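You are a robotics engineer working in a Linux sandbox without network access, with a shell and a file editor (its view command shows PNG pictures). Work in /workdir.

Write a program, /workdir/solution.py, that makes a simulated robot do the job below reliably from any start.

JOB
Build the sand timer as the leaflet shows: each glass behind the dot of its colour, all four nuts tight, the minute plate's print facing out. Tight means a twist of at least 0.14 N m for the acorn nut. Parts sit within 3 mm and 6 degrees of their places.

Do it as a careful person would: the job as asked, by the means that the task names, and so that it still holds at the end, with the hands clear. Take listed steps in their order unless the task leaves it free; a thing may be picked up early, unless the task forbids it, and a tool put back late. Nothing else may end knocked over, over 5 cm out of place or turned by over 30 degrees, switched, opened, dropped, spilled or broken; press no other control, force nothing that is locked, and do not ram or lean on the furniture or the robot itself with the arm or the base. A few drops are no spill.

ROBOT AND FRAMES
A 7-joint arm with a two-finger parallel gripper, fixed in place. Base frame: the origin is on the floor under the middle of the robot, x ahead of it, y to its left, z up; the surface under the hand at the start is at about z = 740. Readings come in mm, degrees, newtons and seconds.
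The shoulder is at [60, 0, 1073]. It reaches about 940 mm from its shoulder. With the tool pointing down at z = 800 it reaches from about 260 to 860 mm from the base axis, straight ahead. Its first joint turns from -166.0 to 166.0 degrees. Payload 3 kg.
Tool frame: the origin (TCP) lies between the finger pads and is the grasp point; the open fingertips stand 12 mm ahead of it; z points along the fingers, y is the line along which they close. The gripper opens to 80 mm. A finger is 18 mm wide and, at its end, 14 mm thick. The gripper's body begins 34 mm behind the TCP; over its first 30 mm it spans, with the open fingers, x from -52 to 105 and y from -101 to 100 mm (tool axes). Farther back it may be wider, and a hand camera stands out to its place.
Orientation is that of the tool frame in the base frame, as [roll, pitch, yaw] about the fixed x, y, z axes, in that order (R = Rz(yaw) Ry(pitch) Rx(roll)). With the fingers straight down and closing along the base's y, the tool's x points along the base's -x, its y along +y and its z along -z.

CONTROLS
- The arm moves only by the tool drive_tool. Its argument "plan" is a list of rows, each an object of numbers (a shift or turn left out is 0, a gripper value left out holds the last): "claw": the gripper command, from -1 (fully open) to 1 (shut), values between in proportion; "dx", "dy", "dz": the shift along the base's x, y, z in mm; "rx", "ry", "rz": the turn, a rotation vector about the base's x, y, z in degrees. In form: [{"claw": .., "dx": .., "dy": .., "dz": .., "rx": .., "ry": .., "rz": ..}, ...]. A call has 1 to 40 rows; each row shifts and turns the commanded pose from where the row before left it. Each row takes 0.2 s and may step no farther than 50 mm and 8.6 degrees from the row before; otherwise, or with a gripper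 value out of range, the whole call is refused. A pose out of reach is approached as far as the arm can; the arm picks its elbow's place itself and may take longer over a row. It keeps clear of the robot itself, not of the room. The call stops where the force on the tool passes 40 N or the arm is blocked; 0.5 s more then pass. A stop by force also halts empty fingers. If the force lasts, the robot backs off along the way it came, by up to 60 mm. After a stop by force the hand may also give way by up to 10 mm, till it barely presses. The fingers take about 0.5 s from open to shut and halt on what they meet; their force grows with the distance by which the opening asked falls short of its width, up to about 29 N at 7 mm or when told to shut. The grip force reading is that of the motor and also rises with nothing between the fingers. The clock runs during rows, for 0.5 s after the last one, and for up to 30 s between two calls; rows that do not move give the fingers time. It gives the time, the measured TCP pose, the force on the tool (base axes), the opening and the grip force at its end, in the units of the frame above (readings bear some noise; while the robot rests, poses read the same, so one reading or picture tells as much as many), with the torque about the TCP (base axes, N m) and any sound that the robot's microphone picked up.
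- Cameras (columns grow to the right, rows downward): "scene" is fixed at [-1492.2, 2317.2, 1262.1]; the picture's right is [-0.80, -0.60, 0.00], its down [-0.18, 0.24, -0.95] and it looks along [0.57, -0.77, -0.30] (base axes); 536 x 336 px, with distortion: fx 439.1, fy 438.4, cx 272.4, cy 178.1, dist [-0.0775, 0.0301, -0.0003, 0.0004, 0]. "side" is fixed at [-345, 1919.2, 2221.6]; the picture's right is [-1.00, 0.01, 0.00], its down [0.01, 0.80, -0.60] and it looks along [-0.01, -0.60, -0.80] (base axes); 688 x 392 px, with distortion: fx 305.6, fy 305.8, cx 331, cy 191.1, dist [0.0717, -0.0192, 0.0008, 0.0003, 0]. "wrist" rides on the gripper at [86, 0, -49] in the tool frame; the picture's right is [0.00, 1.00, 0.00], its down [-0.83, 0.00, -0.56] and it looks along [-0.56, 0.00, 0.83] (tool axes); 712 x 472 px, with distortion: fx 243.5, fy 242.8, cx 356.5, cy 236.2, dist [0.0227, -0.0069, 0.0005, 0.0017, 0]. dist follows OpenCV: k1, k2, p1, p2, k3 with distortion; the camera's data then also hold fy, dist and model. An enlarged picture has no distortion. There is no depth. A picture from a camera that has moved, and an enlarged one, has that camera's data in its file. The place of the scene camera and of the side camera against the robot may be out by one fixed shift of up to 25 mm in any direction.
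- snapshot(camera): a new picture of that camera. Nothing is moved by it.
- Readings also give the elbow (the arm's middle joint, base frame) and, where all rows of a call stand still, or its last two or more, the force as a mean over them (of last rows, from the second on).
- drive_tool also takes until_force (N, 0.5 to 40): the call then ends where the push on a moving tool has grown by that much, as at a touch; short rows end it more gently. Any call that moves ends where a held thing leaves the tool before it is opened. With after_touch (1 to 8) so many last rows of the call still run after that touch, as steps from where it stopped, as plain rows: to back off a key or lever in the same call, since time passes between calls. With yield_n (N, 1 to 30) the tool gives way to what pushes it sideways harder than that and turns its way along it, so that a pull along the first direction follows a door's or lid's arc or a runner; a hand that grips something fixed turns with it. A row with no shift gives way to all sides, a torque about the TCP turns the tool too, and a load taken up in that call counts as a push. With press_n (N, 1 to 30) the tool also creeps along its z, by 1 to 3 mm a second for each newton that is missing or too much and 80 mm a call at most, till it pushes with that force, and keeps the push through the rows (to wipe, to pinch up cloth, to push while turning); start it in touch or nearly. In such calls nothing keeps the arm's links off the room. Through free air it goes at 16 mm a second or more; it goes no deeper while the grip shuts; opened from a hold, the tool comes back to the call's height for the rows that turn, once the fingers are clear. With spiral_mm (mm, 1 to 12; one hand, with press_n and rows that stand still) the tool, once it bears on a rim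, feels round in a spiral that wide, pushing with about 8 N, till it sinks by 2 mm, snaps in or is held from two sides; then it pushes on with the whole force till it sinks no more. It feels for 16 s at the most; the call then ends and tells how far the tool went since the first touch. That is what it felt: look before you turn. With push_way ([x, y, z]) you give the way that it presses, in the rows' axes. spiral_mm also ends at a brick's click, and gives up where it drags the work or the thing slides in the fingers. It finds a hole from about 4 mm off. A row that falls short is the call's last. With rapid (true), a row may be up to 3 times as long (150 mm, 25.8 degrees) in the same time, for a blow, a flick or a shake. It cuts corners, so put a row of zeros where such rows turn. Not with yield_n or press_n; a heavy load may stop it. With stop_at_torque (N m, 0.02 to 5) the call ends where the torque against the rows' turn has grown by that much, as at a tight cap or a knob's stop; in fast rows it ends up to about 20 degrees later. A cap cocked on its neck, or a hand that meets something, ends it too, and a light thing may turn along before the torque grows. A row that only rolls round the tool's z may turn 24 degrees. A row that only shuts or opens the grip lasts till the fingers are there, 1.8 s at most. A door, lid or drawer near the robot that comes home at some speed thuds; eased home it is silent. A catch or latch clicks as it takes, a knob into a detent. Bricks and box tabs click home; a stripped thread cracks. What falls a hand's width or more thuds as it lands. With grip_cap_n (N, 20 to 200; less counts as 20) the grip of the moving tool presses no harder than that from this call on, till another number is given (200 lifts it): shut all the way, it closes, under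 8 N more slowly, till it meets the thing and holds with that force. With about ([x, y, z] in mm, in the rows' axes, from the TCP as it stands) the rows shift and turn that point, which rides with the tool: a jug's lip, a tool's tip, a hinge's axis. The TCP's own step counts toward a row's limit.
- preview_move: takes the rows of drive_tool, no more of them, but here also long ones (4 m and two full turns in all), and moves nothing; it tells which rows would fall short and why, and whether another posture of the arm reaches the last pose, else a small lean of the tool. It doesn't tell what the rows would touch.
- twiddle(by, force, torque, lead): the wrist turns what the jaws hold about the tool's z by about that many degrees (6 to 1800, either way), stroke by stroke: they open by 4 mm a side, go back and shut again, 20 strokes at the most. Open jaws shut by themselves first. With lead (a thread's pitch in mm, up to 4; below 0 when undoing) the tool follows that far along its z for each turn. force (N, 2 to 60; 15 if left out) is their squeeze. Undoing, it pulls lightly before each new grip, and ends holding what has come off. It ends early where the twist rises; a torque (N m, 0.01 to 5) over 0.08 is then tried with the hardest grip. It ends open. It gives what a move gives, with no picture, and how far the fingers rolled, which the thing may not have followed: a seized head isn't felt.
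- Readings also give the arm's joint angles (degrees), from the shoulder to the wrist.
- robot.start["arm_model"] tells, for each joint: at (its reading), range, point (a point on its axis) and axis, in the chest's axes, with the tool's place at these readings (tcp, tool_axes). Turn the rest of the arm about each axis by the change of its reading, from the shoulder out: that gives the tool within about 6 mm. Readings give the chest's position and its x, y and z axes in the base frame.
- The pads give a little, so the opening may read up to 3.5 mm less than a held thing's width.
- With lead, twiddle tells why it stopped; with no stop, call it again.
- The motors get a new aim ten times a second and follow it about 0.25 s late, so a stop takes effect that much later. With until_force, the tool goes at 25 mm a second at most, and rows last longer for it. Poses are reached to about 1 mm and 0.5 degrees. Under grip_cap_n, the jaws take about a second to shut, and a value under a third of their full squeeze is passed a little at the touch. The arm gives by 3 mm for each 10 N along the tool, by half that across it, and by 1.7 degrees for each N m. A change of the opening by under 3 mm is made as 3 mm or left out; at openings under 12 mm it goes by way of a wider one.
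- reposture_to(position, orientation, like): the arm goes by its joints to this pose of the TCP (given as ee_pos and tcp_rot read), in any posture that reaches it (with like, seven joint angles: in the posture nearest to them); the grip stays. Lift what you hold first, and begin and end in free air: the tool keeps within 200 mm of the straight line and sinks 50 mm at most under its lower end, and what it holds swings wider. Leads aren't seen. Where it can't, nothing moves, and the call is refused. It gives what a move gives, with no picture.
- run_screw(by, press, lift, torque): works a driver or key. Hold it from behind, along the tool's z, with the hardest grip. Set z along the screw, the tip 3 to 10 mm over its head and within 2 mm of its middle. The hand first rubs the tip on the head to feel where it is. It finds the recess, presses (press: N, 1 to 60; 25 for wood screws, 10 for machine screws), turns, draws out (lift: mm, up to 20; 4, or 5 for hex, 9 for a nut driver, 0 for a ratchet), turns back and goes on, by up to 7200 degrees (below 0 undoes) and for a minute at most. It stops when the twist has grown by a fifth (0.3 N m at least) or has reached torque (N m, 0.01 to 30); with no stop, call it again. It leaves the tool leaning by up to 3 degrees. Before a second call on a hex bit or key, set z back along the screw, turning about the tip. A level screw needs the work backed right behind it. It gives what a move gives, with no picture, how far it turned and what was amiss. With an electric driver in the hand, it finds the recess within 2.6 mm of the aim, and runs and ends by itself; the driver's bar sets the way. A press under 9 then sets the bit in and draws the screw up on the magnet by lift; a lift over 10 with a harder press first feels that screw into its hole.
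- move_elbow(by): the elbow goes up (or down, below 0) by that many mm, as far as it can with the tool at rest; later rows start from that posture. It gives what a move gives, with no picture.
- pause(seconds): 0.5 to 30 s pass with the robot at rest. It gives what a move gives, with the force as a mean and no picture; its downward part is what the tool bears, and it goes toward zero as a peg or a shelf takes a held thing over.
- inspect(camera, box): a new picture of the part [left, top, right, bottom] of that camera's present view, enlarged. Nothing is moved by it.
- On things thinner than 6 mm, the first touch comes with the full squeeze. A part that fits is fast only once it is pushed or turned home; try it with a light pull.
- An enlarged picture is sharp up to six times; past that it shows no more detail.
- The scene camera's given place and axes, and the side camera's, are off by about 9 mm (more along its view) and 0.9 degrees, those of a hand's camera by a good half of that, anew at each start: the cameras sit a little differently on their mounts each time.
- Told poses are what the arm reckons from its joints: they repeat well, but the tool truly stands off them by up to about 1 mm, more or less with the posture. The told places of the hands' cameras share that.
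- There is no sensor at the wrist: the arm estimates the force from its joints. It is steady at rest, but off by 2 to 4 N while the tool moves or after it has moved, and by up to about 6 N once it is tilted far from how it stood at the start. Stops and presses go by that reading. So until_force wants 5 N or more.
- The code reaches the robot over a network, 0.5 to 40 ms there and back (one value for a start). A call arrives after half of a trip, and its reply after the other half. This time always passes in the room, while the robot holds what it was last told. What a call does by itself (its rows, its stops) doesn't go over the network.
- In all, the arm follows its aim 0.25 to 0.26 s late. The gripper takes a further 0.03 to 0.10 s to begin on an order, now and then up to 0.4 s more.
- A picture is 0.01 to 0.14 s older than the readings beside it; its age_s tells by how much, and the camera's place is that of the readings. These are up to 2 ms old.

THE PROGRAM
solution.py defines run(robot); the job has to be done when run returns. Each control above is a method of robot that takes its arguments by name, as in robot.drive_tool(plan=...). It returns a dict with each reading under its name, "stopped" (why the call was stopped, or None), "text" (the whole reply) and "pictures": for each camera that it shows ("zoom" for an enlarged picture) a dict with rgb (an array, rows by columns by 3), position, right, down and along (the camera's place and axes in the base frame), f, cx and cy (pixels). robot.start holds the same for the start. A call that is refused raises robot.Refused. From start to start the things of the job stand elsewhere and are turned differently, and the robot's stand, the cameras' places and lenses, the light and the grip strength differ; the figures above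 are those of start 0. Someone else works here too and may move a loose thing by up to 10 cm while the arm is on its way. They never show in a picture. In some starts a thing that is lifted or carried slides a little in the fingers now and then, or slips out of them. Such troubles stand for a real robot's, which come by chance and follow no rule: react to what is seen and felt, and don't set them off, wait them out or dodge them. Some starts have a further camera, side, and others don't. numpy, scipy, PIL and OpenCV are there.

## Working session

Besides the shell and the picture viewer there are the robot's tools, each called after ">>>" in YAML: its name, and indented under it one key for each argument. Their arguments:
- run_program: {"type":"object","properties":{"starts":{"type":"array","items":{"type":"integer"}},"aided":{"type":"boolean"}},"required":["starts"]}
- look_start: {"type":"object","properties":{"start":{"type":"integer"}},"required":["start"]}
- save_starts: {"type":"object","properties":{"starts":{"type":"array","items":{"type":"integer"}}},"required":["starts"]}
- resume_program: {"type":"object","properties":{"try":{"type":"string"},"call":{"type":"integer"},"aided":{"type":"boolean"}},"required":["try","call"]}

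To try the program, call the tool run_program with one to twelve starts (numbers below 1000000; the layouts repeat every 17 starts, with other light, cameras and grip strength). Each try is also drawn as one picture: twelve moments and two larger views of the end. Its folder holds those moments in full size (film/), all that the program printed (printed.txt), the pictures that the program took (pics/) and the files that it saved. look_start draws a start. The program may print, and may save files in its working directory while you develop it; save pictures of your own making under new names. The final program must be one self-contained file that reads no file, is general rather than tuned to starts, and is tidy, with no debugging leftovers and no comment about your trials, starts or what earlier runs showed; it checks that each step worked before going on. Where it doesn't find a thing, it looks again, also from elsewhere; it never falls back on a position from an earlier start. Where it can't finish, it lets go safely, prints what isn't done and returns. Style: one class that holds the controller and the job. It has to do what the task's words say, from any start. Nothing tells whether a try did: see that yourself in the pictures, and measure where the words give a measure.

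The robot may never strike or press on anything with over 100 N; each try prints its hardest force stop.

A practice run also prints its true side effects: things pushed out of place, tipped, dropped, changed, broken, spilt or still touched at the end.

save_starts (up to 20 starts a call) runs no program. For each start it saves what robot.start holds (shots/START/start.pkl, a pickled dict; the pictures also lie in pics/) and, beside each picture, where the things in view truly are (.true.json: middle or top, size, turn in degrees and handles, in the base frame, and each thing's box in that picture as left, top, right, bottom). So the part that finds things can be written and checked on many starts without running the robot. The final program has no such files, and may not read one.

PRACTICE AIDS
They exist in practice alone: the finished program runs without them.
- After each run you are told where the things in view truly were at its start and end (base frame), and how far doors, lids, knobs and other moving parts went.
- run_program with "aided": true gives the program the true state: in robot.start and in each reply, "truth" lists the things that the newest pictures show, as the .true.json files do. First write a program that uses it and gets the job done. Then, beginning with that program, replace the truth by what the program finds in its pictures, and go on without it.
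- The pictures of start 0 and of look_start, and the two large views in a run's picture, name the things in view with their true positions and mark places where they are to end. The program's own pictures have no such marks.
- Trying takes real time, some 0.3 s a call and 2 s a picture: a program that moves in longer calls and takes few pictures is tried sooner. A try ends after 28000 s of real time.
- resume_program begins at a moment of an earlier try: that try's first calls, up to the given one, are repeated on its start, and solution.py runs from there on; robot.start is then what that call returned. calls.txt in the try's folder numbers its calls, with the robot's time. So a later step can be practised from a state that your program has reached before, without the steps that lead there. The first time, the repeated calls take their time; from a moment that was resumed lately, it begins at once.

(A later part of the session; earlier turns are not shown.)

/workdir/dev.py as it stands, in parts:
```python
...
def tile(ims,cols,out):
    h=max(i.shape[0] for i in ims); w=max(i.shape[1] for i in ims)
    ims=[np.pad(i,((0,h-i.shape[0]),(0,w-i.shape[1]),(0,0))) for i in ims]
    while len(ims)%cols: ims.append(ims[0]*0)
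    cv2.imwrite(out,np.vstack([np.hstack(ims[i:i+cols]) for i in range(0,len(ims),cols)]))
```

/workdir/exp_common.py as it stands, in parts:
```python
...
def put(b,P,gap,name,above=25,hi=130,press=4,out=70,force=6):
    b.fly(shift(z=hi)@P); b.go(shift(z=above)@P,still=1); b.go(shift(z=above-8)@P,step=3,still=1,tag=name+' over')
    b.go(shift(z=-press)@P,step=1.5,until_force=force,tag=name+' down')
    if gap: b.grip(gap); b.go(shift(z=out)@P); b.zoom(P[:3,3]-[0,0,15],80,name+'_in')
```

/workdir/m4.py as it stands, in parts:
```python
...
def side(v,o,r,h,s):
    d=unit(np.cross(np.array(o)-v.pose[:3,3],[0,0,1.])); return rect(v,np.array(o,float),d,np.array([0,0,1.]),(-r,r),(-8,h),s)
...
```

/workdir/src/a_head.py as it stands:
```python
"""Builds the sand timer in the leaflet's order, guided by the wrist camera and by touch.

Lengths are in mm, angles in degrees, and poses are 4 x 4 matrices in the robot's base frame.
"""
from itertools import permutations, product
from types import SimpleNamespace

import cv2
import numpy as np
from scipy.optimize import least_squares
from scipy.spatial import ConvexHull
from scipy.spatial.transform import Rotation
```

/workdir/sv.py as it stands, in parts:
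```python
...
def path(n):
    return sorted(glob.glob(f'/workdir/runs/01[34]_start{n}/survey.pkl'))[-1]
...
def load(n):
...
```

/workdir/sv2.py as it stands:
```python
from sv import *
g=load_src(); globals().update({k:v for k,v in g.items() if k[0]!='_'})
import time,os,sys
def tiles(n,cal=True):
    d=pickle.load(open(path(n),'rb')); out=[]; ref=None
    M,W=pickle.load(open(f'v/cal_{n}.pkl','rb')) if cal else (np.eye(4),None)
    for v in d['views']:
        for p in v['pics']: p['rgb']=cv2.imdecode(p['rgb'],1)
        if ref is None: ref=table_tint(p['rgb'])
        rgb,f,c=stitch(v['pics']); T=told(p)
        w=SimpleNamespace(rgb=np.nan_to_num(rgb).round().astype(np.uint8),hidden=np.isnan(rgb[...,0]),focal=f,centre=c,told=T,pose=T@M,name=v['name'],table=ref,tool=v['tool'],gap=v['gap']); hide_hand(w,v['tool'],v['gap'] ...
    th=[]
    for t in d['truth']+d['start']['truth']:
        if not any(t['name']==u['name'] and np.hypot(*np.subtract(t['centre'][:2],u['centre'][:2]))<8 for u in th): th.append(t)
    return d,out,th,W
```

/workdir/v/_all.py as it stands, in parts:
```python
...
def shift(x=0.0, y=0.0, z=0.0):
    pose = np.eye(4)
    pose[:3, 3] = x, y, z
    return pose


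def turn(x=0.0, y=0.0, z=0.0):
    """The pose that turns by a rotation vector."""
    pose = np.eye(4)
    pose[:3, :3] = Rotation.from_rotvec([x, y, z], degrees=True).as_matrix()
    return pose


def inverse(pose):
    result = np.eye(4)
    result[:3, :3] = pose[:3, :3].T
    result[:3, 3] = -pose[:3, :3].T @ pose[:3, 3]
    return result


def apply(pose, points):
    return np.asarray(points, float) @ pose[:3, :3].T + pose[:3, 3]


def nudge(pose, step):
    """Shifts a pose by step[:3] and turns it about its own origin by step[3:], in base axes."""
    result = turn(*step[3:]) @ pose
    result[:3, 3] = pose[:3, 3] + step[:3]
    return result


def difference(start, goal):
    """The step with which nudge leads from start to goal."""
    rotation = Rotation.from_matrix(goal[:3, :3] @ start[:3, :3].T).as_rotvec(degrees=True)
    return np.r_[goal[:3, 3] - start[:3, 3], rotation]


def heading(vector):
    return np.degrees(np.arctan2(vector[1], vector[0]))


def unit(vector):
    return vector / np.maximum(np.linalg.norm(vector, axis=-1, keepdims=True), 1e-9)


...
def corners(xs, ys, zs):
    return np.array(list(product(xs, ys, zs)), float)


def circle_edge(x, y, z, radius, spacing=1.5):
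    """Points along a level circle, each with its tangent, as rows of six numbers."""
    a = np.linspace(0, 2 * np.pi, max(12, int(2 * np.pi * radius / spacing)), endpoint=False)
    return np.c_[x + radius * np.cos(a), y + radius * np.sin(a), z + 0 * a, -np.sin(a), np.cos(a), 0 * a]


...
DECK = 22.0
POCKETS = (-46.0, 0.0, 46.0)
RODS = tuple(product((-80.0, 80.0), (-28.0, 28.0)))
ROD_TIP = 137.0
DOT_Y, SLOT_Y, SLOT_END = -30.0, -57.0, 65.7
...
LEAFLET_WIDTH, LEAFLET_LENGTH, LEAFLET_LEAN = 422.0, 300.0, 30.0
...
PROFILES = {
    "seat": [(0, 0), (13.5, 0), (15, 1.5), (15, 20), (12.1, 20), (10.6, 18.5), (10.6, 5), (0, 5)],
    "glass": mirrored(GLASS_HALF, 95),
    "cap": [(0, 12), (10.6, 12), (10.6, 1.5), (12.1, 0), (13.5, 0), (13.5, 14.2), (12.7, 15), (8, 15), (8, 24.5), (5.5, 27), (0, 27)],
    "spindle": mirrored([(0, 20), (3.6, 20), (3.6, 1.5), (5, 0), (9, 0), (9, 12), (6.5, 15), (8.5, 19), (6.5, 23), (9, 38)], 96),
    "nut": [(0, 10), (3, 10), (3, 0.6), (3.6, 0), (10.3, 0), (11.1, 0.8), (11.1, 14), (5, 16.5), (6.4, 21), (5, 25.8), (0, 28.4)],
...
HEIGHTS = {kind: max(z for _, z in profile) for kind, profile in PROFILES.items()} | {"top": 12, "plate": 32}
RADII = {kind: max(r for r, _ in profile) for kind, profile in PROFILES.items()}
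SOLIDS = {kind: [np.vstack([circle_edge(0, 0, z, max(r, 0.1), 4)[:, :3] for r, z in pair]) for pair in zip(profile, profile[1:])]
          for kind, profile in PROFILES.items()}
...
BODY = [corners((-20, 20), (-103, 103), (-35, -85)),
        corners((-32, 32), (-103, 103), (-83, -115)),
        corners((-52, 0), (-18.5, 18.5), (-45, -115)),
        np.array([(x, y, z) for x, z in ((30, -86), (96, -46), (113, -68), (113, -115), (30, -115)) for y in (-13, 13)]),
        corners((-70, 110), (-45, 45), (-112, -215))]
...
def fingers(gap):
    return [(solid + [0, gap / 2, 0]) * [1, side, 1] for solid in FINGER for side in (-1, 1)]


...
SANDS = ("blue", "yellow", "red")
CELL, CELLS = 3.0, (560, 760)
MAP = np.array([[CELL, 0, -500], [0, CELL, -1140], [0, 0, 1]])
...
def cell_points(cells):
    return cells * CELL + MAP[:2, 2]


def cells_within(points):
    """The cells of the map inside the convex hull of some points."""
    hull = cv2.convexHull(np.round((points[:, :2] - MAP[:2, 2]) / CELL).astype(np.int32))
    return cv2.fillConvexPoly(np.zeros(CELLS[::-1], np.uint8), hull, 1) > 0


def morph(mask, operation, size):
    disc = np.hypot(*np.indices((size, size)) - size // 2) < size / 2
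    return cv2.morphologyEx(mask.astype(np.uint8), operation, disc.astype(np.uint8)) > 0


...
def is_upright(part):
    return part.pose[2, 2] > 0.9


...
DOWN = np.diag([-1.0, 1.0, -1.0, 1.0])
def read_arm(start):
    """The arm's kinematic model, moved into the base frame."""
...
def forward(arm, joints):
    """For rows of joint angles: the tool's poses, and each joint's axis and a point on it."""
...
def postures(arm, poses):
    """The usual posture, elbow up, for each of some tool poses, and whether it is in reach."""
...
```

```bash
cd /workdir && cat > src/h_plan.py <<'EOF'


# ---------------------------------------------------------------- planning

WIDTHS = {"seat": 30, "glass": 20, "cap": 27, "spindle": 18, "top": 50, "nut": 22, "plate": 3}
# How high over its foot the fingertips take a standing part, and how far from its foot they take a lying one.
TIPS = {"seat": 11, "glass": 82, "cap": 3, "spindle": 82, "top": 1.5, "nut": 2, "plate": 18}
GRIP_POINTS = {"seat": 12, "glass": 88, "cap": 9, "spindle": 89, "nut": 9.5}
PAD = 3.3
GATE_HEIGHT, GATE_RADII = 300.0, (400.0, 560.0)
YAWS = range(0, 360, 10)


def grid(xs, ys, z, spacing=6):
    return corners(*(np.linspace(*ends, 2 + int(np.ptp(ends) / spacing)) for ends in (xs, ys)), (z,))


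def cloud(kind):
    """Points that cover a part's surface."""
    if kind == "plate":
        return np.vstack([grid((-65, 65), (-1.5, 1.5), z) for z in (16, 32)])
    if kind == "top":
        return np.vstack([grid(*np.c_[solid.min(0), solid.max(0)][:2], 12) for solid in SOLIDS[kind]])
    levels = np.linspace(HEIGHTS[kind], 0, 2 + int(HEIGHTS[kind] / 8))
    return np.vstack([circle_edge(0, 0, level, max(2, *(r for r, z in PROFILES[kind] if z >= level - 2)), 6)[:, :3]
                      for level in levels])


CLOUDS = {kind: cloud(kind) for kind in WIDTHS}
BASE_CLOUD = np.vstack([grid((-105, 105), (-70, 46), DECK, 8)]
                       + [circle_edge(x, y, z, 2.9)[::2, :3] for x, y in RODS for z in np.arange(ROD_TIP, DECK, -10)])
LEAFLET_CLOUD = apply(turn(x=90 - LEAFLET_LEAN), grid((-LEAFLET_WIDTH / 2, LEAFLET_WIDTH / 2), (0, LEAFLET_LENGTH + 6), 2, 12))
PEG_CLOUD = corners((-3, 3), (-3, 3), (20, 30, 40, 50))


def pointing(yaw, tilt=0.0):
    """The tool's turn with the camera's side toward a heading; a tilt above zero leans the hand away from that side."""
    return turn(z=yaw + 180) @ DOWN @ turn(y=tilt)


def pinch(tips, yaw, tilt):
    """The tool's pose with the pads' middle over the origin and the fingertips at a height."""
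    reach = 8.9 * np.cos(np.radians(tilt)) + 9.2 * abs(np.sin(np.radians(tilt)))
    return shift(z=tips + reach) @ pointing(yaw, tilt) @ shift(z=-PAD)


def opening(kind):
    return WIDTHS[kind] + (18 if kind == "top" else 14)


def grasps(part):
    """Groups of tool poses that take a part, the plainest first; within a group it sits alike in the fingers."""
    kind, pose, tips = part.kind, part.pose, TIPS[part.kind]
    if kind == "plate":
        return [[pose @ turn(z=end) @ shift(x=-59) @ pinch(tips + higher, 0, tilt)]
                for higher in (0, 5) for tilt in (25, 15, 35, 5) for end in (0, 180)]
    if kind == "top":
        return [[pose @ turn(z=end) @ shift(x=x) @ pinch(tips, 0, tilt) for end in (0, 180)]
                for x in (0, -15, 15, -28, 28) for tilt in (0, 15, -15, 30)]
    if is_upright(part):
        return [[pose @ pinch(tips, yaw, tilt) for yaw in YAWS] for tilt in (0, -10, 10, 20, -20, 30, 40)]
    if pose[2, 2] < -0.9:
        head = pose @ shift(z=HEIGHTS[kind]) @ turn(x=180)
        return [[head @ pinch(max(1.5, HEIGHTS[kind] - 19), yaw, tilt) for yaw in YAWS] for tilt in (50, 0, 25)]
    below = shift(*apply(pose, [0, 0, GRIP_POINTS[kind]]) - [0, 0, RADII[kind]]) @ turn(z=heading(pose[:3, 2]))
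    return [[below @ pinch(max(1.3, RADII[kind] - 11), yaw, tilt)] for yaw, tilt in ((180, 50), (0, -25), (180, 0), (0, 0), (180, 25))]


def hold_of(part, tool):
    """A part's pose in the tool's frame once the pads have centred and squared it."""
    (x, _, z), axis = apply(inverse(tool), part.pose[:3, 3]), part.pose[:3, 2] @ tool[:3, :3]
    reverse = part.kind == "plate" and part.pose[:3, 1] @ tool[:3, 1] < 0
    return shift(x, 0, z) @ turn(y=heading(axis[[2, 0]])) @ turn(z=180 * reverse)


def resting(kind, spot, yaw, lean):
    """The pose of a part that leans by some angle and touches the level of a spot."""
    pose = turn(z=yaw) @ turn(y=lean) @ shift(z=-HEIGHTS[kind] / 2)
    return shift(*spot) @ shift(z=-apply(pose, np.vstack(SOLIDS[kind]))[:, 2].min()) @ pose


def wall_room(scene, points):
    """How far points lie inside the walls."""
    return np.min([points[..., :2] @ normal - offset for normal, offset in scene.walls], axis=0)


def room(scene, poses, solids):
    """For each tool pose, how far some convex solids that ride with the tool keep from the scene's points and walls."""
    vertices = np.vstack(solids)
    span = np.linalg.norm(vertices, axis=1).max() + 30
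    near = scene.points[((scene.points > poses[:, :3, 3].min(0) - span) & (scene.points < poses[:, :3, 3].max(0) + span)).all(1)]
    planes = [np.unique(ConvexHull(solid).equations.round(3), axis=0) for solid in solids]
    result = []
    for pose in poses:
        local = (near - pose[:3, 3]) @ pose[:3, :3]
        local = local[((local > vertices.min(0) - 30) & (local < vertices.max(0) + 30)).all(1)]
        gaps = [(local @ faces[:, :3].T + faces[:, 3]).max(1).min(initial=30) for faces in planes]
        result.append(min(*gaps, wall_room(scene, apply(pose, vertices)).min()))
    return np.array(result)


def lowest(scene, poses, solids):
    """For each tool pose, how far some solids that ride with the tool keep above the table."""
    return (poses[:, 2, :3] @ np.vstack(solids).T).min(1) + poses[:, 2, 3] - scene.table


def comfort(arm, scene, poses, gap):
    """How roomy and easy each tool pose is; minus infinity where it is blocked or out of reach."""
    poses = np.asarray(poses)
    joints, reached = postures(arm, poses)
    reached &= (np.abs(joints - arm.limits[:, None]) > 5).all((0, 2)) & (lowest(scene, poses, fingers(gap)) > 0)
    merits = np.full(len(poses), -np.inf)
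    if reached.any():
        poses, joints = poses[reached], joints[reached]
        elbow, wrist = forward(arm, joints)[2][:, [3, 5]].transpose(1, 0, 2)
        links = [np.minimum(np.minimum(wall_room(scene, middle), middle[:, 2] - scene.table), scene.tree.query(middle)[0]) - 65
                 for middle in (wrist, wrist + 100 * unit(elbow - wrist))]
        body = np.min([room(scene, poses, BODY), lowest(scene, poses, BODY), *links], axis=0)
        tips = room(scene, poses, fingers(gap))
        strain = 0.3 * np.maximum(0, 55 - joints[:, 3]) + 0.01 * np.abs(joints[:, 6] - arm.limits[:, 6].mean())
        merit = 5 * np.log(np.clip(body, 1, 20) * np.clip(tips, 1, 10) / 200) - strain
        merits[reached] = np.where((body > 2.5) & (tips > 1.5), merit, -np.inf)
    return merits


def between(start, goal, spacing):
    step = difference(start, goal)
    return [nudge(start, step * share) for share in np.linspace(0, 1, 2 + int(np.linalg.norm(step[:3]) / spacing))]


def gate_of(arm, scene, pose):
    """The pose, high up and near the robot, from which the arm may swing freely."""
    outward = pose[:2, 3] - arm.points[0, :2]
    place = arm.points[0, :2] + unit(outward) * np.clip(np.linalg.norm(outward), *GATE_RADII)
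    return shift(*place - pose[:2, 3], scene.table + GATE_HEIGHT - pose[2, 3]) @ pose


def route(arm, scene, poses, gap, load):
    """The best way from a gate to one of some tool poses, straight down at the end, with a load as solids."""
    poses = np.reshape(poses, (-1, 4, 4))
    merits = comfort(arm, scene, poses, gap) if len(poses) else np.zeros(0)
    for index in np.argsort(-merits)[:min(8, np.isfinite(merits).sum())]:
        pose, gate = poses[index], gate_of(arm, scene, poses[index])
        foot = lowest(scene, pose[None], fingers(gap) + [load])[0]
        for lift in dict.fromkeys(max(45, height - foot) for height in (175, 140, 105, 70)):
            lifted = shift(z=lift) @ pose
            across = between(lifted, gate, 30)
            merit = comfort(arm, scene, between(pose, lifted, 20) + across, gap).min()
            if np.isfinite(merit) and room(scene, np.array(across), [load]).min() > 6:
                return SimpleNamespace(pose=pose, lifted=lifted, gate=gate, merit=merit)
    return None


def load_of(kind, hold):
    """The corners of the box round a held part, in the tool's frame."""
    vertices = np.vstack(SOLIDS[kind])
    return apply(hold, corners(*np.c_[vertices.min(0), vertices.max(0)]))


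def route_to(arm, scene, kind, hold, goals):
    """The best way to bring a held part to one of some poses."""
    return route(arm, scene, [goal @ inverse(hold) for goal in goals], WIDTHS[kind] + 10, load_of(kind, hold))


def transfer(arm, scene, part, goals):
    """The best way to take a part so that it can be brought to one of the poses that goals gives for its hold."""
    best = None
    for rank, group in enumerate(grasps(part)):
        if best and best.merit > -4 - 0.7 * rank:
            break
        hold = hold_of(part, group[0])
        putting = route_to(arm, scene, part.kind, hold, goals(hold))
        taking = putting and route(arm, scene, group, opening(part.kind), load_of(part.kind, hold))
        if taking:
            taking.part, taking.merit = part, taking.merit + putting.merit - 0.7 * rank
            best = taking if not best or taking.merit > best.merit else best
    return best


def free_spots(arm, scene):
    """Places on the table, within easy reach, that have the most room round them."""
    places = np.array([arm.points[0] * [1, 1, 0] + apply(turn(z=a), [r, 0, scene.table])
                       for r in range(380, 640, 30) for a in range(-120, 121, 4)])
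    places = places[scene.bare[tuple(np.round((places[:, :2] - MAP[:2, 2]) / CELL).astype(int).T[::-1])]]
    low, high = (KDTree(scene.points[scene.points[:, 2] > scene.table + z, :2]).query(places[:, :2])[0] for z in (0, 45))
    scores = np.minimum(low, 90) + np.minimum(np.minimum(high, wall_room(scene, places)), 200) / 3
    found = []
    for index in np.argsort(-scores):
        if len(found) < 4 and low[index] > 45 and all(np.linalg.norm(places[index] - other) > 90 for other in found):
            found.append(places[index])
    return found


def slot_poses(hold):
    """Poses in the base's frame for the plate with its far end dipped into the slot and the held end sticking out."""
    end = np.sign(inverse(hold)[0, 3])
    return [shift(end * SLOT_END, SLOT_Y, DECK) @ turn(x=2) @ turn(y=-end * 4) @ shift(x=end * (out - 65)) for out in (36, 44, 50)]


def push_poses(end, x):
    """Tool poses in the base's frame with the outside of an open finger in the slot's line at x, facing its middle."""
    return [shift(x + end * 54.2, SLOT_Y) @ pinch(37, yaw, tilt) for yaw, tilt in ((90, 20), (-90, -20), (90, 30), (-90, -14), (90, 14))]
EOF
sed -i 's/from scipy.spatial import ConvexHull/from scipy.spatial import ConvexHull, KDTree/' src/a_head.py
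cat > t15.py <<'EOF'
from sv2 import *
np.set_printoptions(legacy='1.25',suppress=True,precision=1)
def mk(n):
    d=pickle.load(open(path(n),'rb')); arm=read_arm(d['start'])
    P,T,L,W,area,low=pickle.load(open(f'v/parts_{n}.pkl','rb')); z=W[2,3]
    walls=[]
    for a,b in zip(T[:,:2],np.roll(T[:,:2],-1,0)):
        nrm=unit(b-a)[::-1]*[-1,1]
        if nrm@a<0: walls.append((nrm,nrm@a))
    fix=low&area
    for p in P:
        if p.kind!='plate' and p.pose[2,3]<z+3 or not is_upright(p) or p.kind=='top' and p.pose[2,3]<z+17: fix&=~morph(cells_within(apply(p.pose,CLOUDS[p.kind])),cv2.MORPH_DILATE,5)
    fix=morph(fix,cv2.MORPH_OPEN,5); lowp=cell_points(np.argwhere(fix[::2,::2])[:,::-1]*2); lowp=np.c_[lowp,np.full(len(lowp),z+16)]
    fixed=np.vstack([lowp,apply(L,LEAFLET_CLOUD)]+[apply(p.pose@shift(z=-8),PEG_CLOUD) for p in P if p.kind=='spindle'])
    return SimpleNamespace(arm=arm,P=P,W=W,z=z,walls=walls,fixed=fixed,bare=area&~fix,built=[])
def scene(s,without=None):
    pts=np.vstack([s.fixed,apply(s.W,BASE_CLOUD)]+[apply(p.pose,CLOUDS[p.kind]) for p in s.P if p is not without]+[apply(s.W@T,CLOUDS[k]) for k,T in s.built])
    return SimpleNamespace(points=pts,tree=KDTree(pts),walls=s.walls,table=s.z,bare=s.bare)
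def desc(r): return '%+d/%.0f'%(round(np.degrees(np.arcsin(r.pose[2,0]))),r.merit)
def stage_goals(s,sc,kind,leans):
    spots=free_spots(s.arm,sc)
    return [resting(kind,sp,y,l) for sp in spots for y in range(0,360,30) for l in leans]
if __name__=='__main__':
  for n in map(int,sys.argv[1:]) if sys.argv[1:] else range(17):
    s=mk(n); out=[]; t0=time.time()
    steps=[('seat',None,shift(x,0,14)) for x in (0,-46,46)]+[('glass',c,shift(x,0,19.5)) for c,x in zip(SANDS,POCKETS)]+[('cap',None,shift(x,0,102.5)) for x in POCKETS]+[('spindle',None,shift(x,y,22)) for x,y in RODS]+[('top',None,shift(z=118))]+[('nut',None,shift(x,y,135.6)) for x,y in RODS]+[('plate',None,shift(0,SLOT_Y,14))]
    for kind,col,G in steps:
        def goals(hold):
            if kind=='plate': return [s.W@p for p in slot_poses(hold)]
            if kind=='nut' and hold[2,2]>-0.999: return []
            return [s.W@G@turn(z=a) for a in ((0,180) if kind=='top' else YAWS)]
        ok=False
        for it in range(4):
            want=sorted([p for p in s.P if p.kind==kind and col in(None,p.colour)],key=lambda p:np.linalg.norm(p.pose[:2,3]))
            if not want: break
            r=None
            for p in want:
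                if is_upright(p):
                    q=transfer(s.arm,scene(s,p),p,goals)
                    if q and (not r or q.merit>r.merit): r=q
                    if r and r.merit>-12: break
            if r:
                out.append(kind[:2]+desc(r)); s.P=[p for p in s.P if p is not r.part]; s.built.append((kind,G)); ok=True
                if kind=='plate':
                    e=np.sign(inverse(hold_of(r.part,r.pose))[0,3]); s.built.pop(); sc=scene(s)
                    out.append('end%d push %s'%(e,np.minimum(comfort(s.arm,sc,[s.W@p for p in push_poses(e,e*62)],80),comfort(s.arm,sc,[s.W@p for p in push_poses(e,e*122)],80))))
                break
            if kind=='plate': break
            for leans in ((0,),(15,-15),(90,-90)):
                for p in want:
                    sc=scene(s,p); gl=stage_goals(s,sc,kind,leans)
                    if leans[0]==90: gl=[g for g,m in zip(gl,comfort(s.arm,sc,[grasps(SimpleNamespace(kind=kind,pose=g))[0][0] for g in gl],opening(kind))) if m>-5]
                    r=transfer(s.arm,sc,p,lambda h:gl)
                    if r: break
                if r: break
            if not r: break
            h=hold_of(p,r.pose); put=route_to(s.arm,sc,kind,h,gl); out.append('[stage%d %s %s]'%(leans[0],desc(r),desc(put))); p.pose=put.pose@h
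            if leans[0]!=90: p.pose=shift(*p.pose[:2,3],s.z)
        if not ok: out.append('**FAIL %s**'%kind)
    print(n,'%.0fs'%(time.time()-t0),' '.join(out),flush=True)
EOF
export OMP_NUM_THREADS=1 OPENBLAS_NUM_THREADS=1; (python t15.py 0 1 2 3 4 5 6 7 8 > v/o1.txt 2>&1 &  python t15.py 9 10 11 12 13 14 15 16 > v/o2.txt 2>&1; wait); cat v/o1.txt v/o2.txt
```

```text
0 4s se+0/-9 se+10/-12 **FAIL seat** gl+0/-3 gl+0/-0 gl+0/-3 ca+0/-2 ca+0/-1 ca+0/-2 sp+0/-2 sp+0/-2 sp+0/-5 sp-10/-4 to+0/-1 nu+0/-1 nu+0/-1 **FAIL nut** **FAIL nut** **FAIL plate**
1 3s se+0/-9 se+10/-10 se+10/-9 gl+0/-3 gl+0/-0 gl+0/-3 ca+0/-2 ca+0/-3 ca+20/-7 sp+0/-2 sp+0/-2 sp+0/-2 sp-10/-3 to+15/-7 nu+0/-1 nu+0/-1 [stage15 +50/-9 -25/-2] nu+0/-1 **FAIL nut** pl+35/-20 end-1 push [ -5.8 -10.4  -7.4 -10.7  -7.9]
2 4s se+0/-9 se+10/-9 se+10/-10 gl+0/-3 gl+0/-0 gl+30/-6 ca+0/-2 ca-10/-5 ca+30/-12 sp+0/-2 sp+0/-2 sp+0/-2 sp+0/-2 to+0/-1 nu+0/-2 [stage15 +50/-9 -25/-2] nu+0/-1 [stage15 +50/-11 -25/-2] nu+0/-1 **FAIL nut** **FAIL plate**
3 3s se+0/-10 se+10/-9 se+10/-10 gl+0/-3 gl+0/-0 gl-10/-2 ca+0/-2 ca+0/-1 ca+0/-2 sp+0/-2 sp+0/-2 sp+0/-2 sp+0/-4 to+0/-7 nu+0/-1 [stage15 +50/-10 -25/-1] nu+0/-1 [stage15 +50/-9 -25/-1] nu+0/-1 **FAIL nut** pl+25/-12 end1 push [ -6.  -10.2  -7.4 -10.5  -8.2]
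4 2s se+0/-9 se+10/-11 se+10/-10 gl+0/-3 gl+0/-0 gl+40/-8 ca+0/-2 ca+0/-1 ca+0/-3 sp+0/-2 sp+0/-4 sp+0/-2 sp+0/-2 to+0/-8 nu+0/-1 nu+0/-4 nu+0/-1 **FAIL nut** **FAIL plate**
5 3s se+0/-10 se+20/-17 **FAIL seat** gl+0/-3 gl+0/-0 gl-10/-2 ca+0/-3 ca+0/-1 ca+0/-3 sp+0/-2 sp+0/-3 sp-10/-2 sp-10/-5 to+0/-2 nu+0/-1 nu+0/-1 nu+0/-1 [stage15 +50/-10 -25/-2] nu+0/-1 pl+25/-13 end-1 push [-6.5 -inf -inf -inf -7. ]
6 4s se+0/-9 se+10/-9 se+10/-10 gl+0/-3 gl+0/-0 gl-10/-2 ca+0/-2 ca+0/-1 ca+0/-3 sp+0/-2 sp+0/-2 sp+0/-2 sp-10/-3 to+0/-7 nu+0/-1 nu+0/-1 **FAIL nut** **FAIL nut** **FAIL plate**
7 4s se+0/-9 se+10/-9 se+10/-10 gl+30/-7 gl+0/-0 gl+40/-10 ca-10/-6 ca+0/-2 ca-10/-3 sp+0/-2 sp+0/-2 sp+0/-3 sp-10/-2 to+0/-6 nu+0/-1 [stage15 +50/-9 -25/-2] nu+0/-1 **FAIL nut** **FAIL nut** pl+25/-15 end1 push [ -5.5 -10.7  -7.  -11.1  -5.9]
8 3s se+0/-9 se+10/-11 se+10/-9 gl-10/-2 gl+0/-0 gl+0/-3 ca+0/-2 ca+0/-1 ca+0/-3 sp+0/-2 sp+0/-2 sp+0/-2 sp-10/-5 to+6/-7 nu+0/-1 nu+0/-1 nu+0/-1 [stage15 +50/-9 -25/-2] nu+0/-1 pl+25/-16 end1 push [-inf -9.5 -inf -9.9 -inf]
9 4s se+0/-9 se+10/-10 se+10/-9 gl+0/-3 gl+0/-0 gl+0/-3 ca+0/-2 ca+0/-1 ca+0/-2 sp+0/-2 sp+0/-2 sp+0/-4 sp-10/-5 to+0/-9 nu+0/-1 nu+0/-2 **FAIL nut** **FAIL nut** pl+35/-16 end1 push [ -inf  -9.8  -7.9 -10.2  -inf]
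10 4s se+0/-9 se+10/-10 se+10/-11 gl+0/-3 gl+0/-0 gl-10/-5 ca+0/-2 ca+0/-1 ca-10/-5 sp+0/-2 sp+0/-2 sp+0/-3 sp-10/-3 to+0/-1 nu+0/-1 [stage15 +50/-9 -25/-2] nu+0/-1 [stage15 +50/-9 -25/-2] nu+0/-1 **FAIL nut** pl+25/-14 end-1 push [ -6.2 -10.   -7.8 -10.4  -8.2]
11 6s se+0/-9 se+10/-10 se+10/-10 gl+0/-3 gl+0/-0 gl+0/-3 ca+20/-6 ca+0/-5 **FAIL cap** sp-20/-7 sp-10/-3 sp+0/-2 sp+0/-4 to+0/-7 [stage15 +50/-8 -25/-1] [stage0 +0/-0 +0/-0] [stage0 +0/-0 +0/-0] [stage0 +0/-0 +0/-0] **FAIL nut** [stage0 +0/-0 +0/-0] [stage0 +0/-0 +0/-0] [stage0 +0/-0 +0/-0] [stage0 +0/-0 +0/-0] **FAIL nut** nu+0/-1 [stage15 +50/-8 -25/-1] nu+0/-1 **FAIL plate**
12 3s se+0/-9 se+10/-10 se+10/-9 gl+0/-3 gl+0/-0 gl-10/-5 ca+0/-2 ca+0/-1 ca+10/-5 sp+0/-2 sp-10/-2 sp-10/-4 sp+20/-6 to+0/-8 nu+0/-1 nu+0/-3 [stage15 +50/-9 -25/-1] nu+0/-1 **FAIL nut** **FAIL plate**
13 4s se+0/-9 se+10/-9 **FAIL seat** gl+0/-3 gl+0/-0 gl+0/-5 ca+0/-2 ca+0/-1 ca+0/-2 sp-10/-2 sp-10/-3 sp-10/-5 sp+20/-4 to+0/-6 nu+0/-1 nu+0/-1 nu+0/-1 **FAIL nut** **FAIL plate**
14 3s se+0/-9 se+10/-9 se+10/-12 gl+0/-3 gl+0/-0 gl+0/-3 ca+0/-2 ca+0/-1 ca+20/-10 sp+0/-2 sp+0/-2 sp+0/-2 sp+0/-2 to+0/-1 nu+0/-1 nu+0/-1 [stage15 +50/-9 -25/-2] nu+0/-1 **FAIL nut** **FAIL plate**
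15 4s se+0/-9 se+10/-10 [stage0 +0/-10 +0/-0] se+10/-9 gl-10/-2 gl+0/-0 gl-10/-4 ca+0/-2 ca+0/-1 ca-10/-6 sp+0/-4 sp-10/-2 sp-10/-5 sp+20/-5 to+9/-7 nu+0/-1 nu+0/-1 **FAIL nut** **FAIL nut** **FAIL plate**
16 4s se+0/-9 se+10/-10 **FAIL seat** gl+0/-3 gl+0/-0 gl+0/-3 ca+0/-4 ca+0/-1 ca+0/-2 sp+0/-2 sp+0/-2 sp+0/-4 sp-10/-5 to+0/-1 nu+0/-1 [stage15 +50/-8 -25/-1] nu+0/-1 [stage15 +50/-9 -25/-1] nu+0/-1 **FAIL nut** **FAIL plate**
```

```bash
cd /workdir && cat > t16.py <<'EOF'
from t15 import *
s=mk(0); arm=s.arm
for z in (15,23,60,94,150,200,280):
    row=[]
    for tilt in (0,10,20,30,40,50,55,60,70):
        rs=np.arange(300,1000,5.); P=np.array([shift(60+r,0,740+z)@pointing(0,tilt) for r in rs]); q,ok=postures(arm,P)
        ok&=(np.abs(q-arm.limits[:,None])>5).all((0,2))
        row.append('%d:%d-%d'%(tilt,rs[ok].min(),rs[ok].max()) if ok.any() else '-')
    print(z,*row)
q,ok=postures(arm,[shift(60+r,0,763)@pointing(0,50) for r in (800,850,870,880,890)]); print(q,ok)
EOF
python t16.py
```

```text
15 0:305-795 10:330-825 20:410-855 30:540-875 40:655-885 50:755-885 55:795-885 60:825-875 70:855-855
23 0:310-795 10:335-830 20:400-855 30:530-875 40:655-885 50:755-890 55:795-885 60:825-880 70:860-860
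60 0:320-800 10:350-835 20:370-860 30:495-885 40:630-895 50:745-900 55:785-900 60:825-895 70:865-880
94 0:330-805 10:360-835 20:385-865 30:450-890 40:605-905 50:725-910 55:775-910 60:820-910 70:870-895
150 0:330-805 10:365-840 20:395-870 30:420-895 40:535-910 50:690-920 55:750-925 60:800-925 70:870-915
200 0:320-800 10:360-835 20:395-870 30:425-895 40:440-915 50:640-930 55:715-930 60:775-930 70:860-925
280 0:300-790 10:325-825 20:370-860 30:410-890 40:440-915 50:460-930 55:605-935 60:700-940 70:825-940
[[   0.    66.8   -0.    83.5    0.   -20.3 -180. ]
 [   0.    75.5   -0.    64.9    0.   -10.4 -180. ]
 [   0.    80.8   -0.    54.3   -0.    -5.1 -180. ]
 [   0.    84.5   -0.    47.    -0.    -1.5 -180. ]
 [   0.    91.    -0.    34.6   -0.     4.4 -180. ]] [ True  True  True  True  True]
```

```bash
cd /workdir && cat > t16.py <<'EOF'
from t15 import *
s=mk(0); arm=s.arm
for z in (60,150,300):
    rs=(180,200,230,260,290,320)
    q,ok=postures(arm,[shift(60+r,0,740+z)@pointing(180,0) for r in rs]); print(z); print(np.c_[rs,q,ok])
EOF
python t16.py; grep -h "joint angles\|^\[" runs/009_start17/printed.txt | head -3; grep -n "too near\|clear of\|itself" -r runs/*/printed.txt | head
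```

```text
60
[[180.   -0.   -6.9   0.  192.    0.   -5.1  -0.    0. ]
 [200.   -0.   -5.3   0.  188.8   0.   -3.5  -0.    0. ]
 [230.   -0.   -2.7   0.  183.9   0.1  -1.2  -0.1   0. ]
 [260.   -0.1  -0.1   0.  179.   -0.2   1.1   0.1   0. ]
 [290.   -0.    2.5  -0.  174.   -0.1   3.5   0.    0. ]
 [320.   -0.    5.1  -0.  169.   -0.    5.9   0.    1. ]]
150
[[180.   -0.  -67.7  -0.  195.8  -0.   51.8  -0.    0. ]
 [200.   -0.  -54.2  -0.  191.8  -0.   42.4  -0.    0. ]
 [230.   -0.  -40.8  -0.  186.2  -0.   34.6  -0.    0. ]
 [260.   -0.  -31.4  -0.  180.9  -0.   30.6  -0.    0. ]
 [290.   -0.  -24.1   0.  175.6  -0.   28.5  -0.    0. ]
 [320.   -0.  -18.    0.  170.4  -0.   27.6  -0.    1. ]]
300
[[180.   -0.  -80.8  -0.  176.8  -0.   84.   -0.    0. ]
 [200.   -0.  -73.9  -0.  175.   -0.   78.9  -0.    0. ]
 [230.   -0.  -64.3  -0.  171.9  -0.   72.4  -0.    1. ]
 [260.    0.  -55.6  -0.  168.4   0.   67.2  -0.    1. ]
 [290.    0.  -47.7  -0.  164.5   0.   63.1  -0.    1. ]
 [320.    0.  -40.4  -0.  160.4   0.   60.1  -0.    1. ]]
```

```bash
cd /workdir && cat > t17.py <<'EOF'
from t15 import *
ALL=[('seat',shift(x,0,14)) for x in POCKETS]+[('glass',shift(x,0,19.5)) for x in POCKETS]+[('cap',shift(x,0,102.5)) for x in POCKETS]+[('spindle',shift(x,y,22)) for x,y in RODS]+[('top',shift(z=118))]+[('nut',shift(x,y,130)) for x,y in RODS]
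if __name__=='__main__':
  ims=[]
  for n in range(17):
    s=mk(n); P,T,L,W,area,low=pickle.load(open(f'v/parts_{n}.pkl','rb'))
    p=[p for p in s.P if p.kind=='plate'][0]; s.P=[p]; s.built=ALL
    sc=scene(s,p); G=np.array([g[0] for g in grasps(p)]).reshape(2,4,2,4,4)
    e=apply(inverse(L)@p.pose,[[-65,0,0],[65,0,0]])[:,1]
    r1=room(sc,G.reshape(-1,4,4),BODY).reshape(2,4,2)
    s.W=shift(z=-500)@s.W; r0=room(scene(s,p),G.reshape(-1,4,4),BODY).reshape(2,4,2)
    f=lambda r:'|'.join(' '.join('%3.0f'%v for v in r[h,:,k]) for k in (0,1) for h in (0,1))
    print('%2d'%n,np.round(e),f(r0),'  T ',f(r1))
    im=np.full((420,420,3),255,np.uint8); c=p.pose[:2,3]-[80,0]
    for q in sc.points[np.argsort(sc.points[:,2])]:
        h=q[2]-740; cv2.circle(im,(int(210-(q[1]-c[1])*.7),int(210-(q[0]-c[0])*.7)),1,(200,200,200) if h<20 else (0,150,0) if h<60 else (0,0,255),-1)
    for q in apply(p.pose,CLOUDS['plate']): cv2.circle(im,(int(210-(q[1]-c[1])*.7),int(210-(q[0]-c[0])*.7)),1,(255,0,0),-1)
    for q in apply(W,grid((-65,65),(-57,-57),0)): cv2.circle(im,(int(210-(q[1]-c[1])*.7),int(210-(q[0]-c[0])*.7)),1,(255,0,255),-1)
    cv2.putText(im,str(n),(5,410),0,.8,(0,0,0)); ims.append(im)
  tile(ims,5,'v/a.png')
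EOF
python t17.py
```

```text
 0 [-65. -96.]  -1  -1  -4   2| -1  -1  -4   2| 24  21  21  21| 24  24  22  21   T   -1  -1  -4   2| -1  -1  -4   2|-20 -19 -20 -13|-19 -20 -19 -15
 1 [-81. -66.]  13  12  15  11| 17  15  18  14|  0   0  -1   2|  0   2  -1   2   T    0  -8   5 -15|  1  -4   5 -13|-16 -16 -14 -11|-16 -13 -15  -8
 2 [-59. -55.]  -3  -3  -3  -2| -3   0  -3   1| -6  -5 -10  -3| -4  -4  -8  -3   T   -5 -12  -3 -19| -4 -12  -3 -20| -6  -5 -10  -3| -4  -4  -8  -3
 3 [-60. -87.]  -6  -4  -7  -2| -4   0  -7   1| 17  16  15  14| 18  19  17  16   T   -6  -4  -7  -2| -4   0  -7   1| 17  16  15  14| 18  19  17  16
 4 [-112.  -62.]  30  30  22  29| 30  30  25  29| -5  -1  -5   0| -2  -0  -5   2   T  -15 -16 -20 -13|-16 -13 -20  -8| -5  -1  -5   0| -2  -0  -5   2
 5 [-83. -69.]  12  13  12  11| 14  15  12  14|  2   4  -4   4|  2   4  -0   4   T   12  13  12  11| 14  15  12  14| -1  -7  -4 -10|  0  -3  -0  -6
 6 [-53. -49.]  -7  -4  -9  -5| -4  -4  -6  -5| -9  -9 -10  -9| -9  -8  -9  -8   T   -7  -4  -9  -5| -4  -4  -6  -5|-15 -16 -15 -10|-16 -13 -16  -8
 7 [-75. -81.]   5   5   4   7|  5   9   5  11|  9  12   7  11| 13  13  10  13   T    5   5   4   7|  5   9   5  11|  9  12   7  11| 13  13  10  13
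 8 [-88. -80.]  14  14  12  16| 15  16  14  17|  8   9   6   9|  9   9   8  11   T   -4  -5  -2  -6| -4  -4  -4  -5|  8   9   6   9|  9   9   8  11
 9 [-67. -82.]   0   1  -4   3|  1   1  -1   3| 10  12  10  10| 13  14  11  13   T  -17 -16 -16 -13|-17 -15 -16 -10|  8  -3  10 -14|  7  -0  11 -13
10 [-77. -63.]   8   9   5   9| 10  10   7  11| -2  -1  -3  -1| -2   1  -3   2   T    8   9   5   4| 10  10   7   4|-15 -16 -15 -18|-16 -15 -15 -15
11 [-46. -44.] -11 -11 -11 -12|-11  -8 -11  -7|-14 -13 -14 -12|-12  -8 -13  -8   T  -11 -11 -11 -12|-11  -8 -11  -7|-14 -13 -14 -12|-12  -8 -13  -8
12 [-93. -76.]  17  20  16  19| 19  21  17  20|  5   5   3   6|  6   9   3  10   T  -20 -16 -20 -13|-19 -16 -20 -15|-11 -12  -7 -13| -9 -11  -7 -11
13 [-43. -38.] -14 -12 -13 -12|-11  -8 -13  -9|-15 -14 -19 -14|-15 -14 -15 -14   T  -14 -12 -13 -12|-11  -8 -13  -9|-15 -14 -19 -14|-15 -14 -15 -14
14 [-83. -45.]  16  15  16  11| 18  17  17  15|-15 -11 -15  -8|-12  -8 -13  -7   T  -16 -16 -16  -9|-16 -13 -16  -8|-15 -11 -15  -8|-12  -8 -13  -7
15 [-47. -86.] -13  -9 -16  -9|-11  -8 -13  -8| 19  16  18  12| 21  19  20  15   T  -13  -9 -16 -16|-11  -9 -13 -16|-18 -19 -20 -19|-19 -19 -20 -18
16 [-49. -38.]  -8  -8  -9  -9| -7  -7  -6  -7|-16 -15 -17 -14|-16 -15 -17 -14   T   -8  -8  -9  -9| -7  -7  -6  -7|-16 -15 -17 -14|-16 -15 -17 -14
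```

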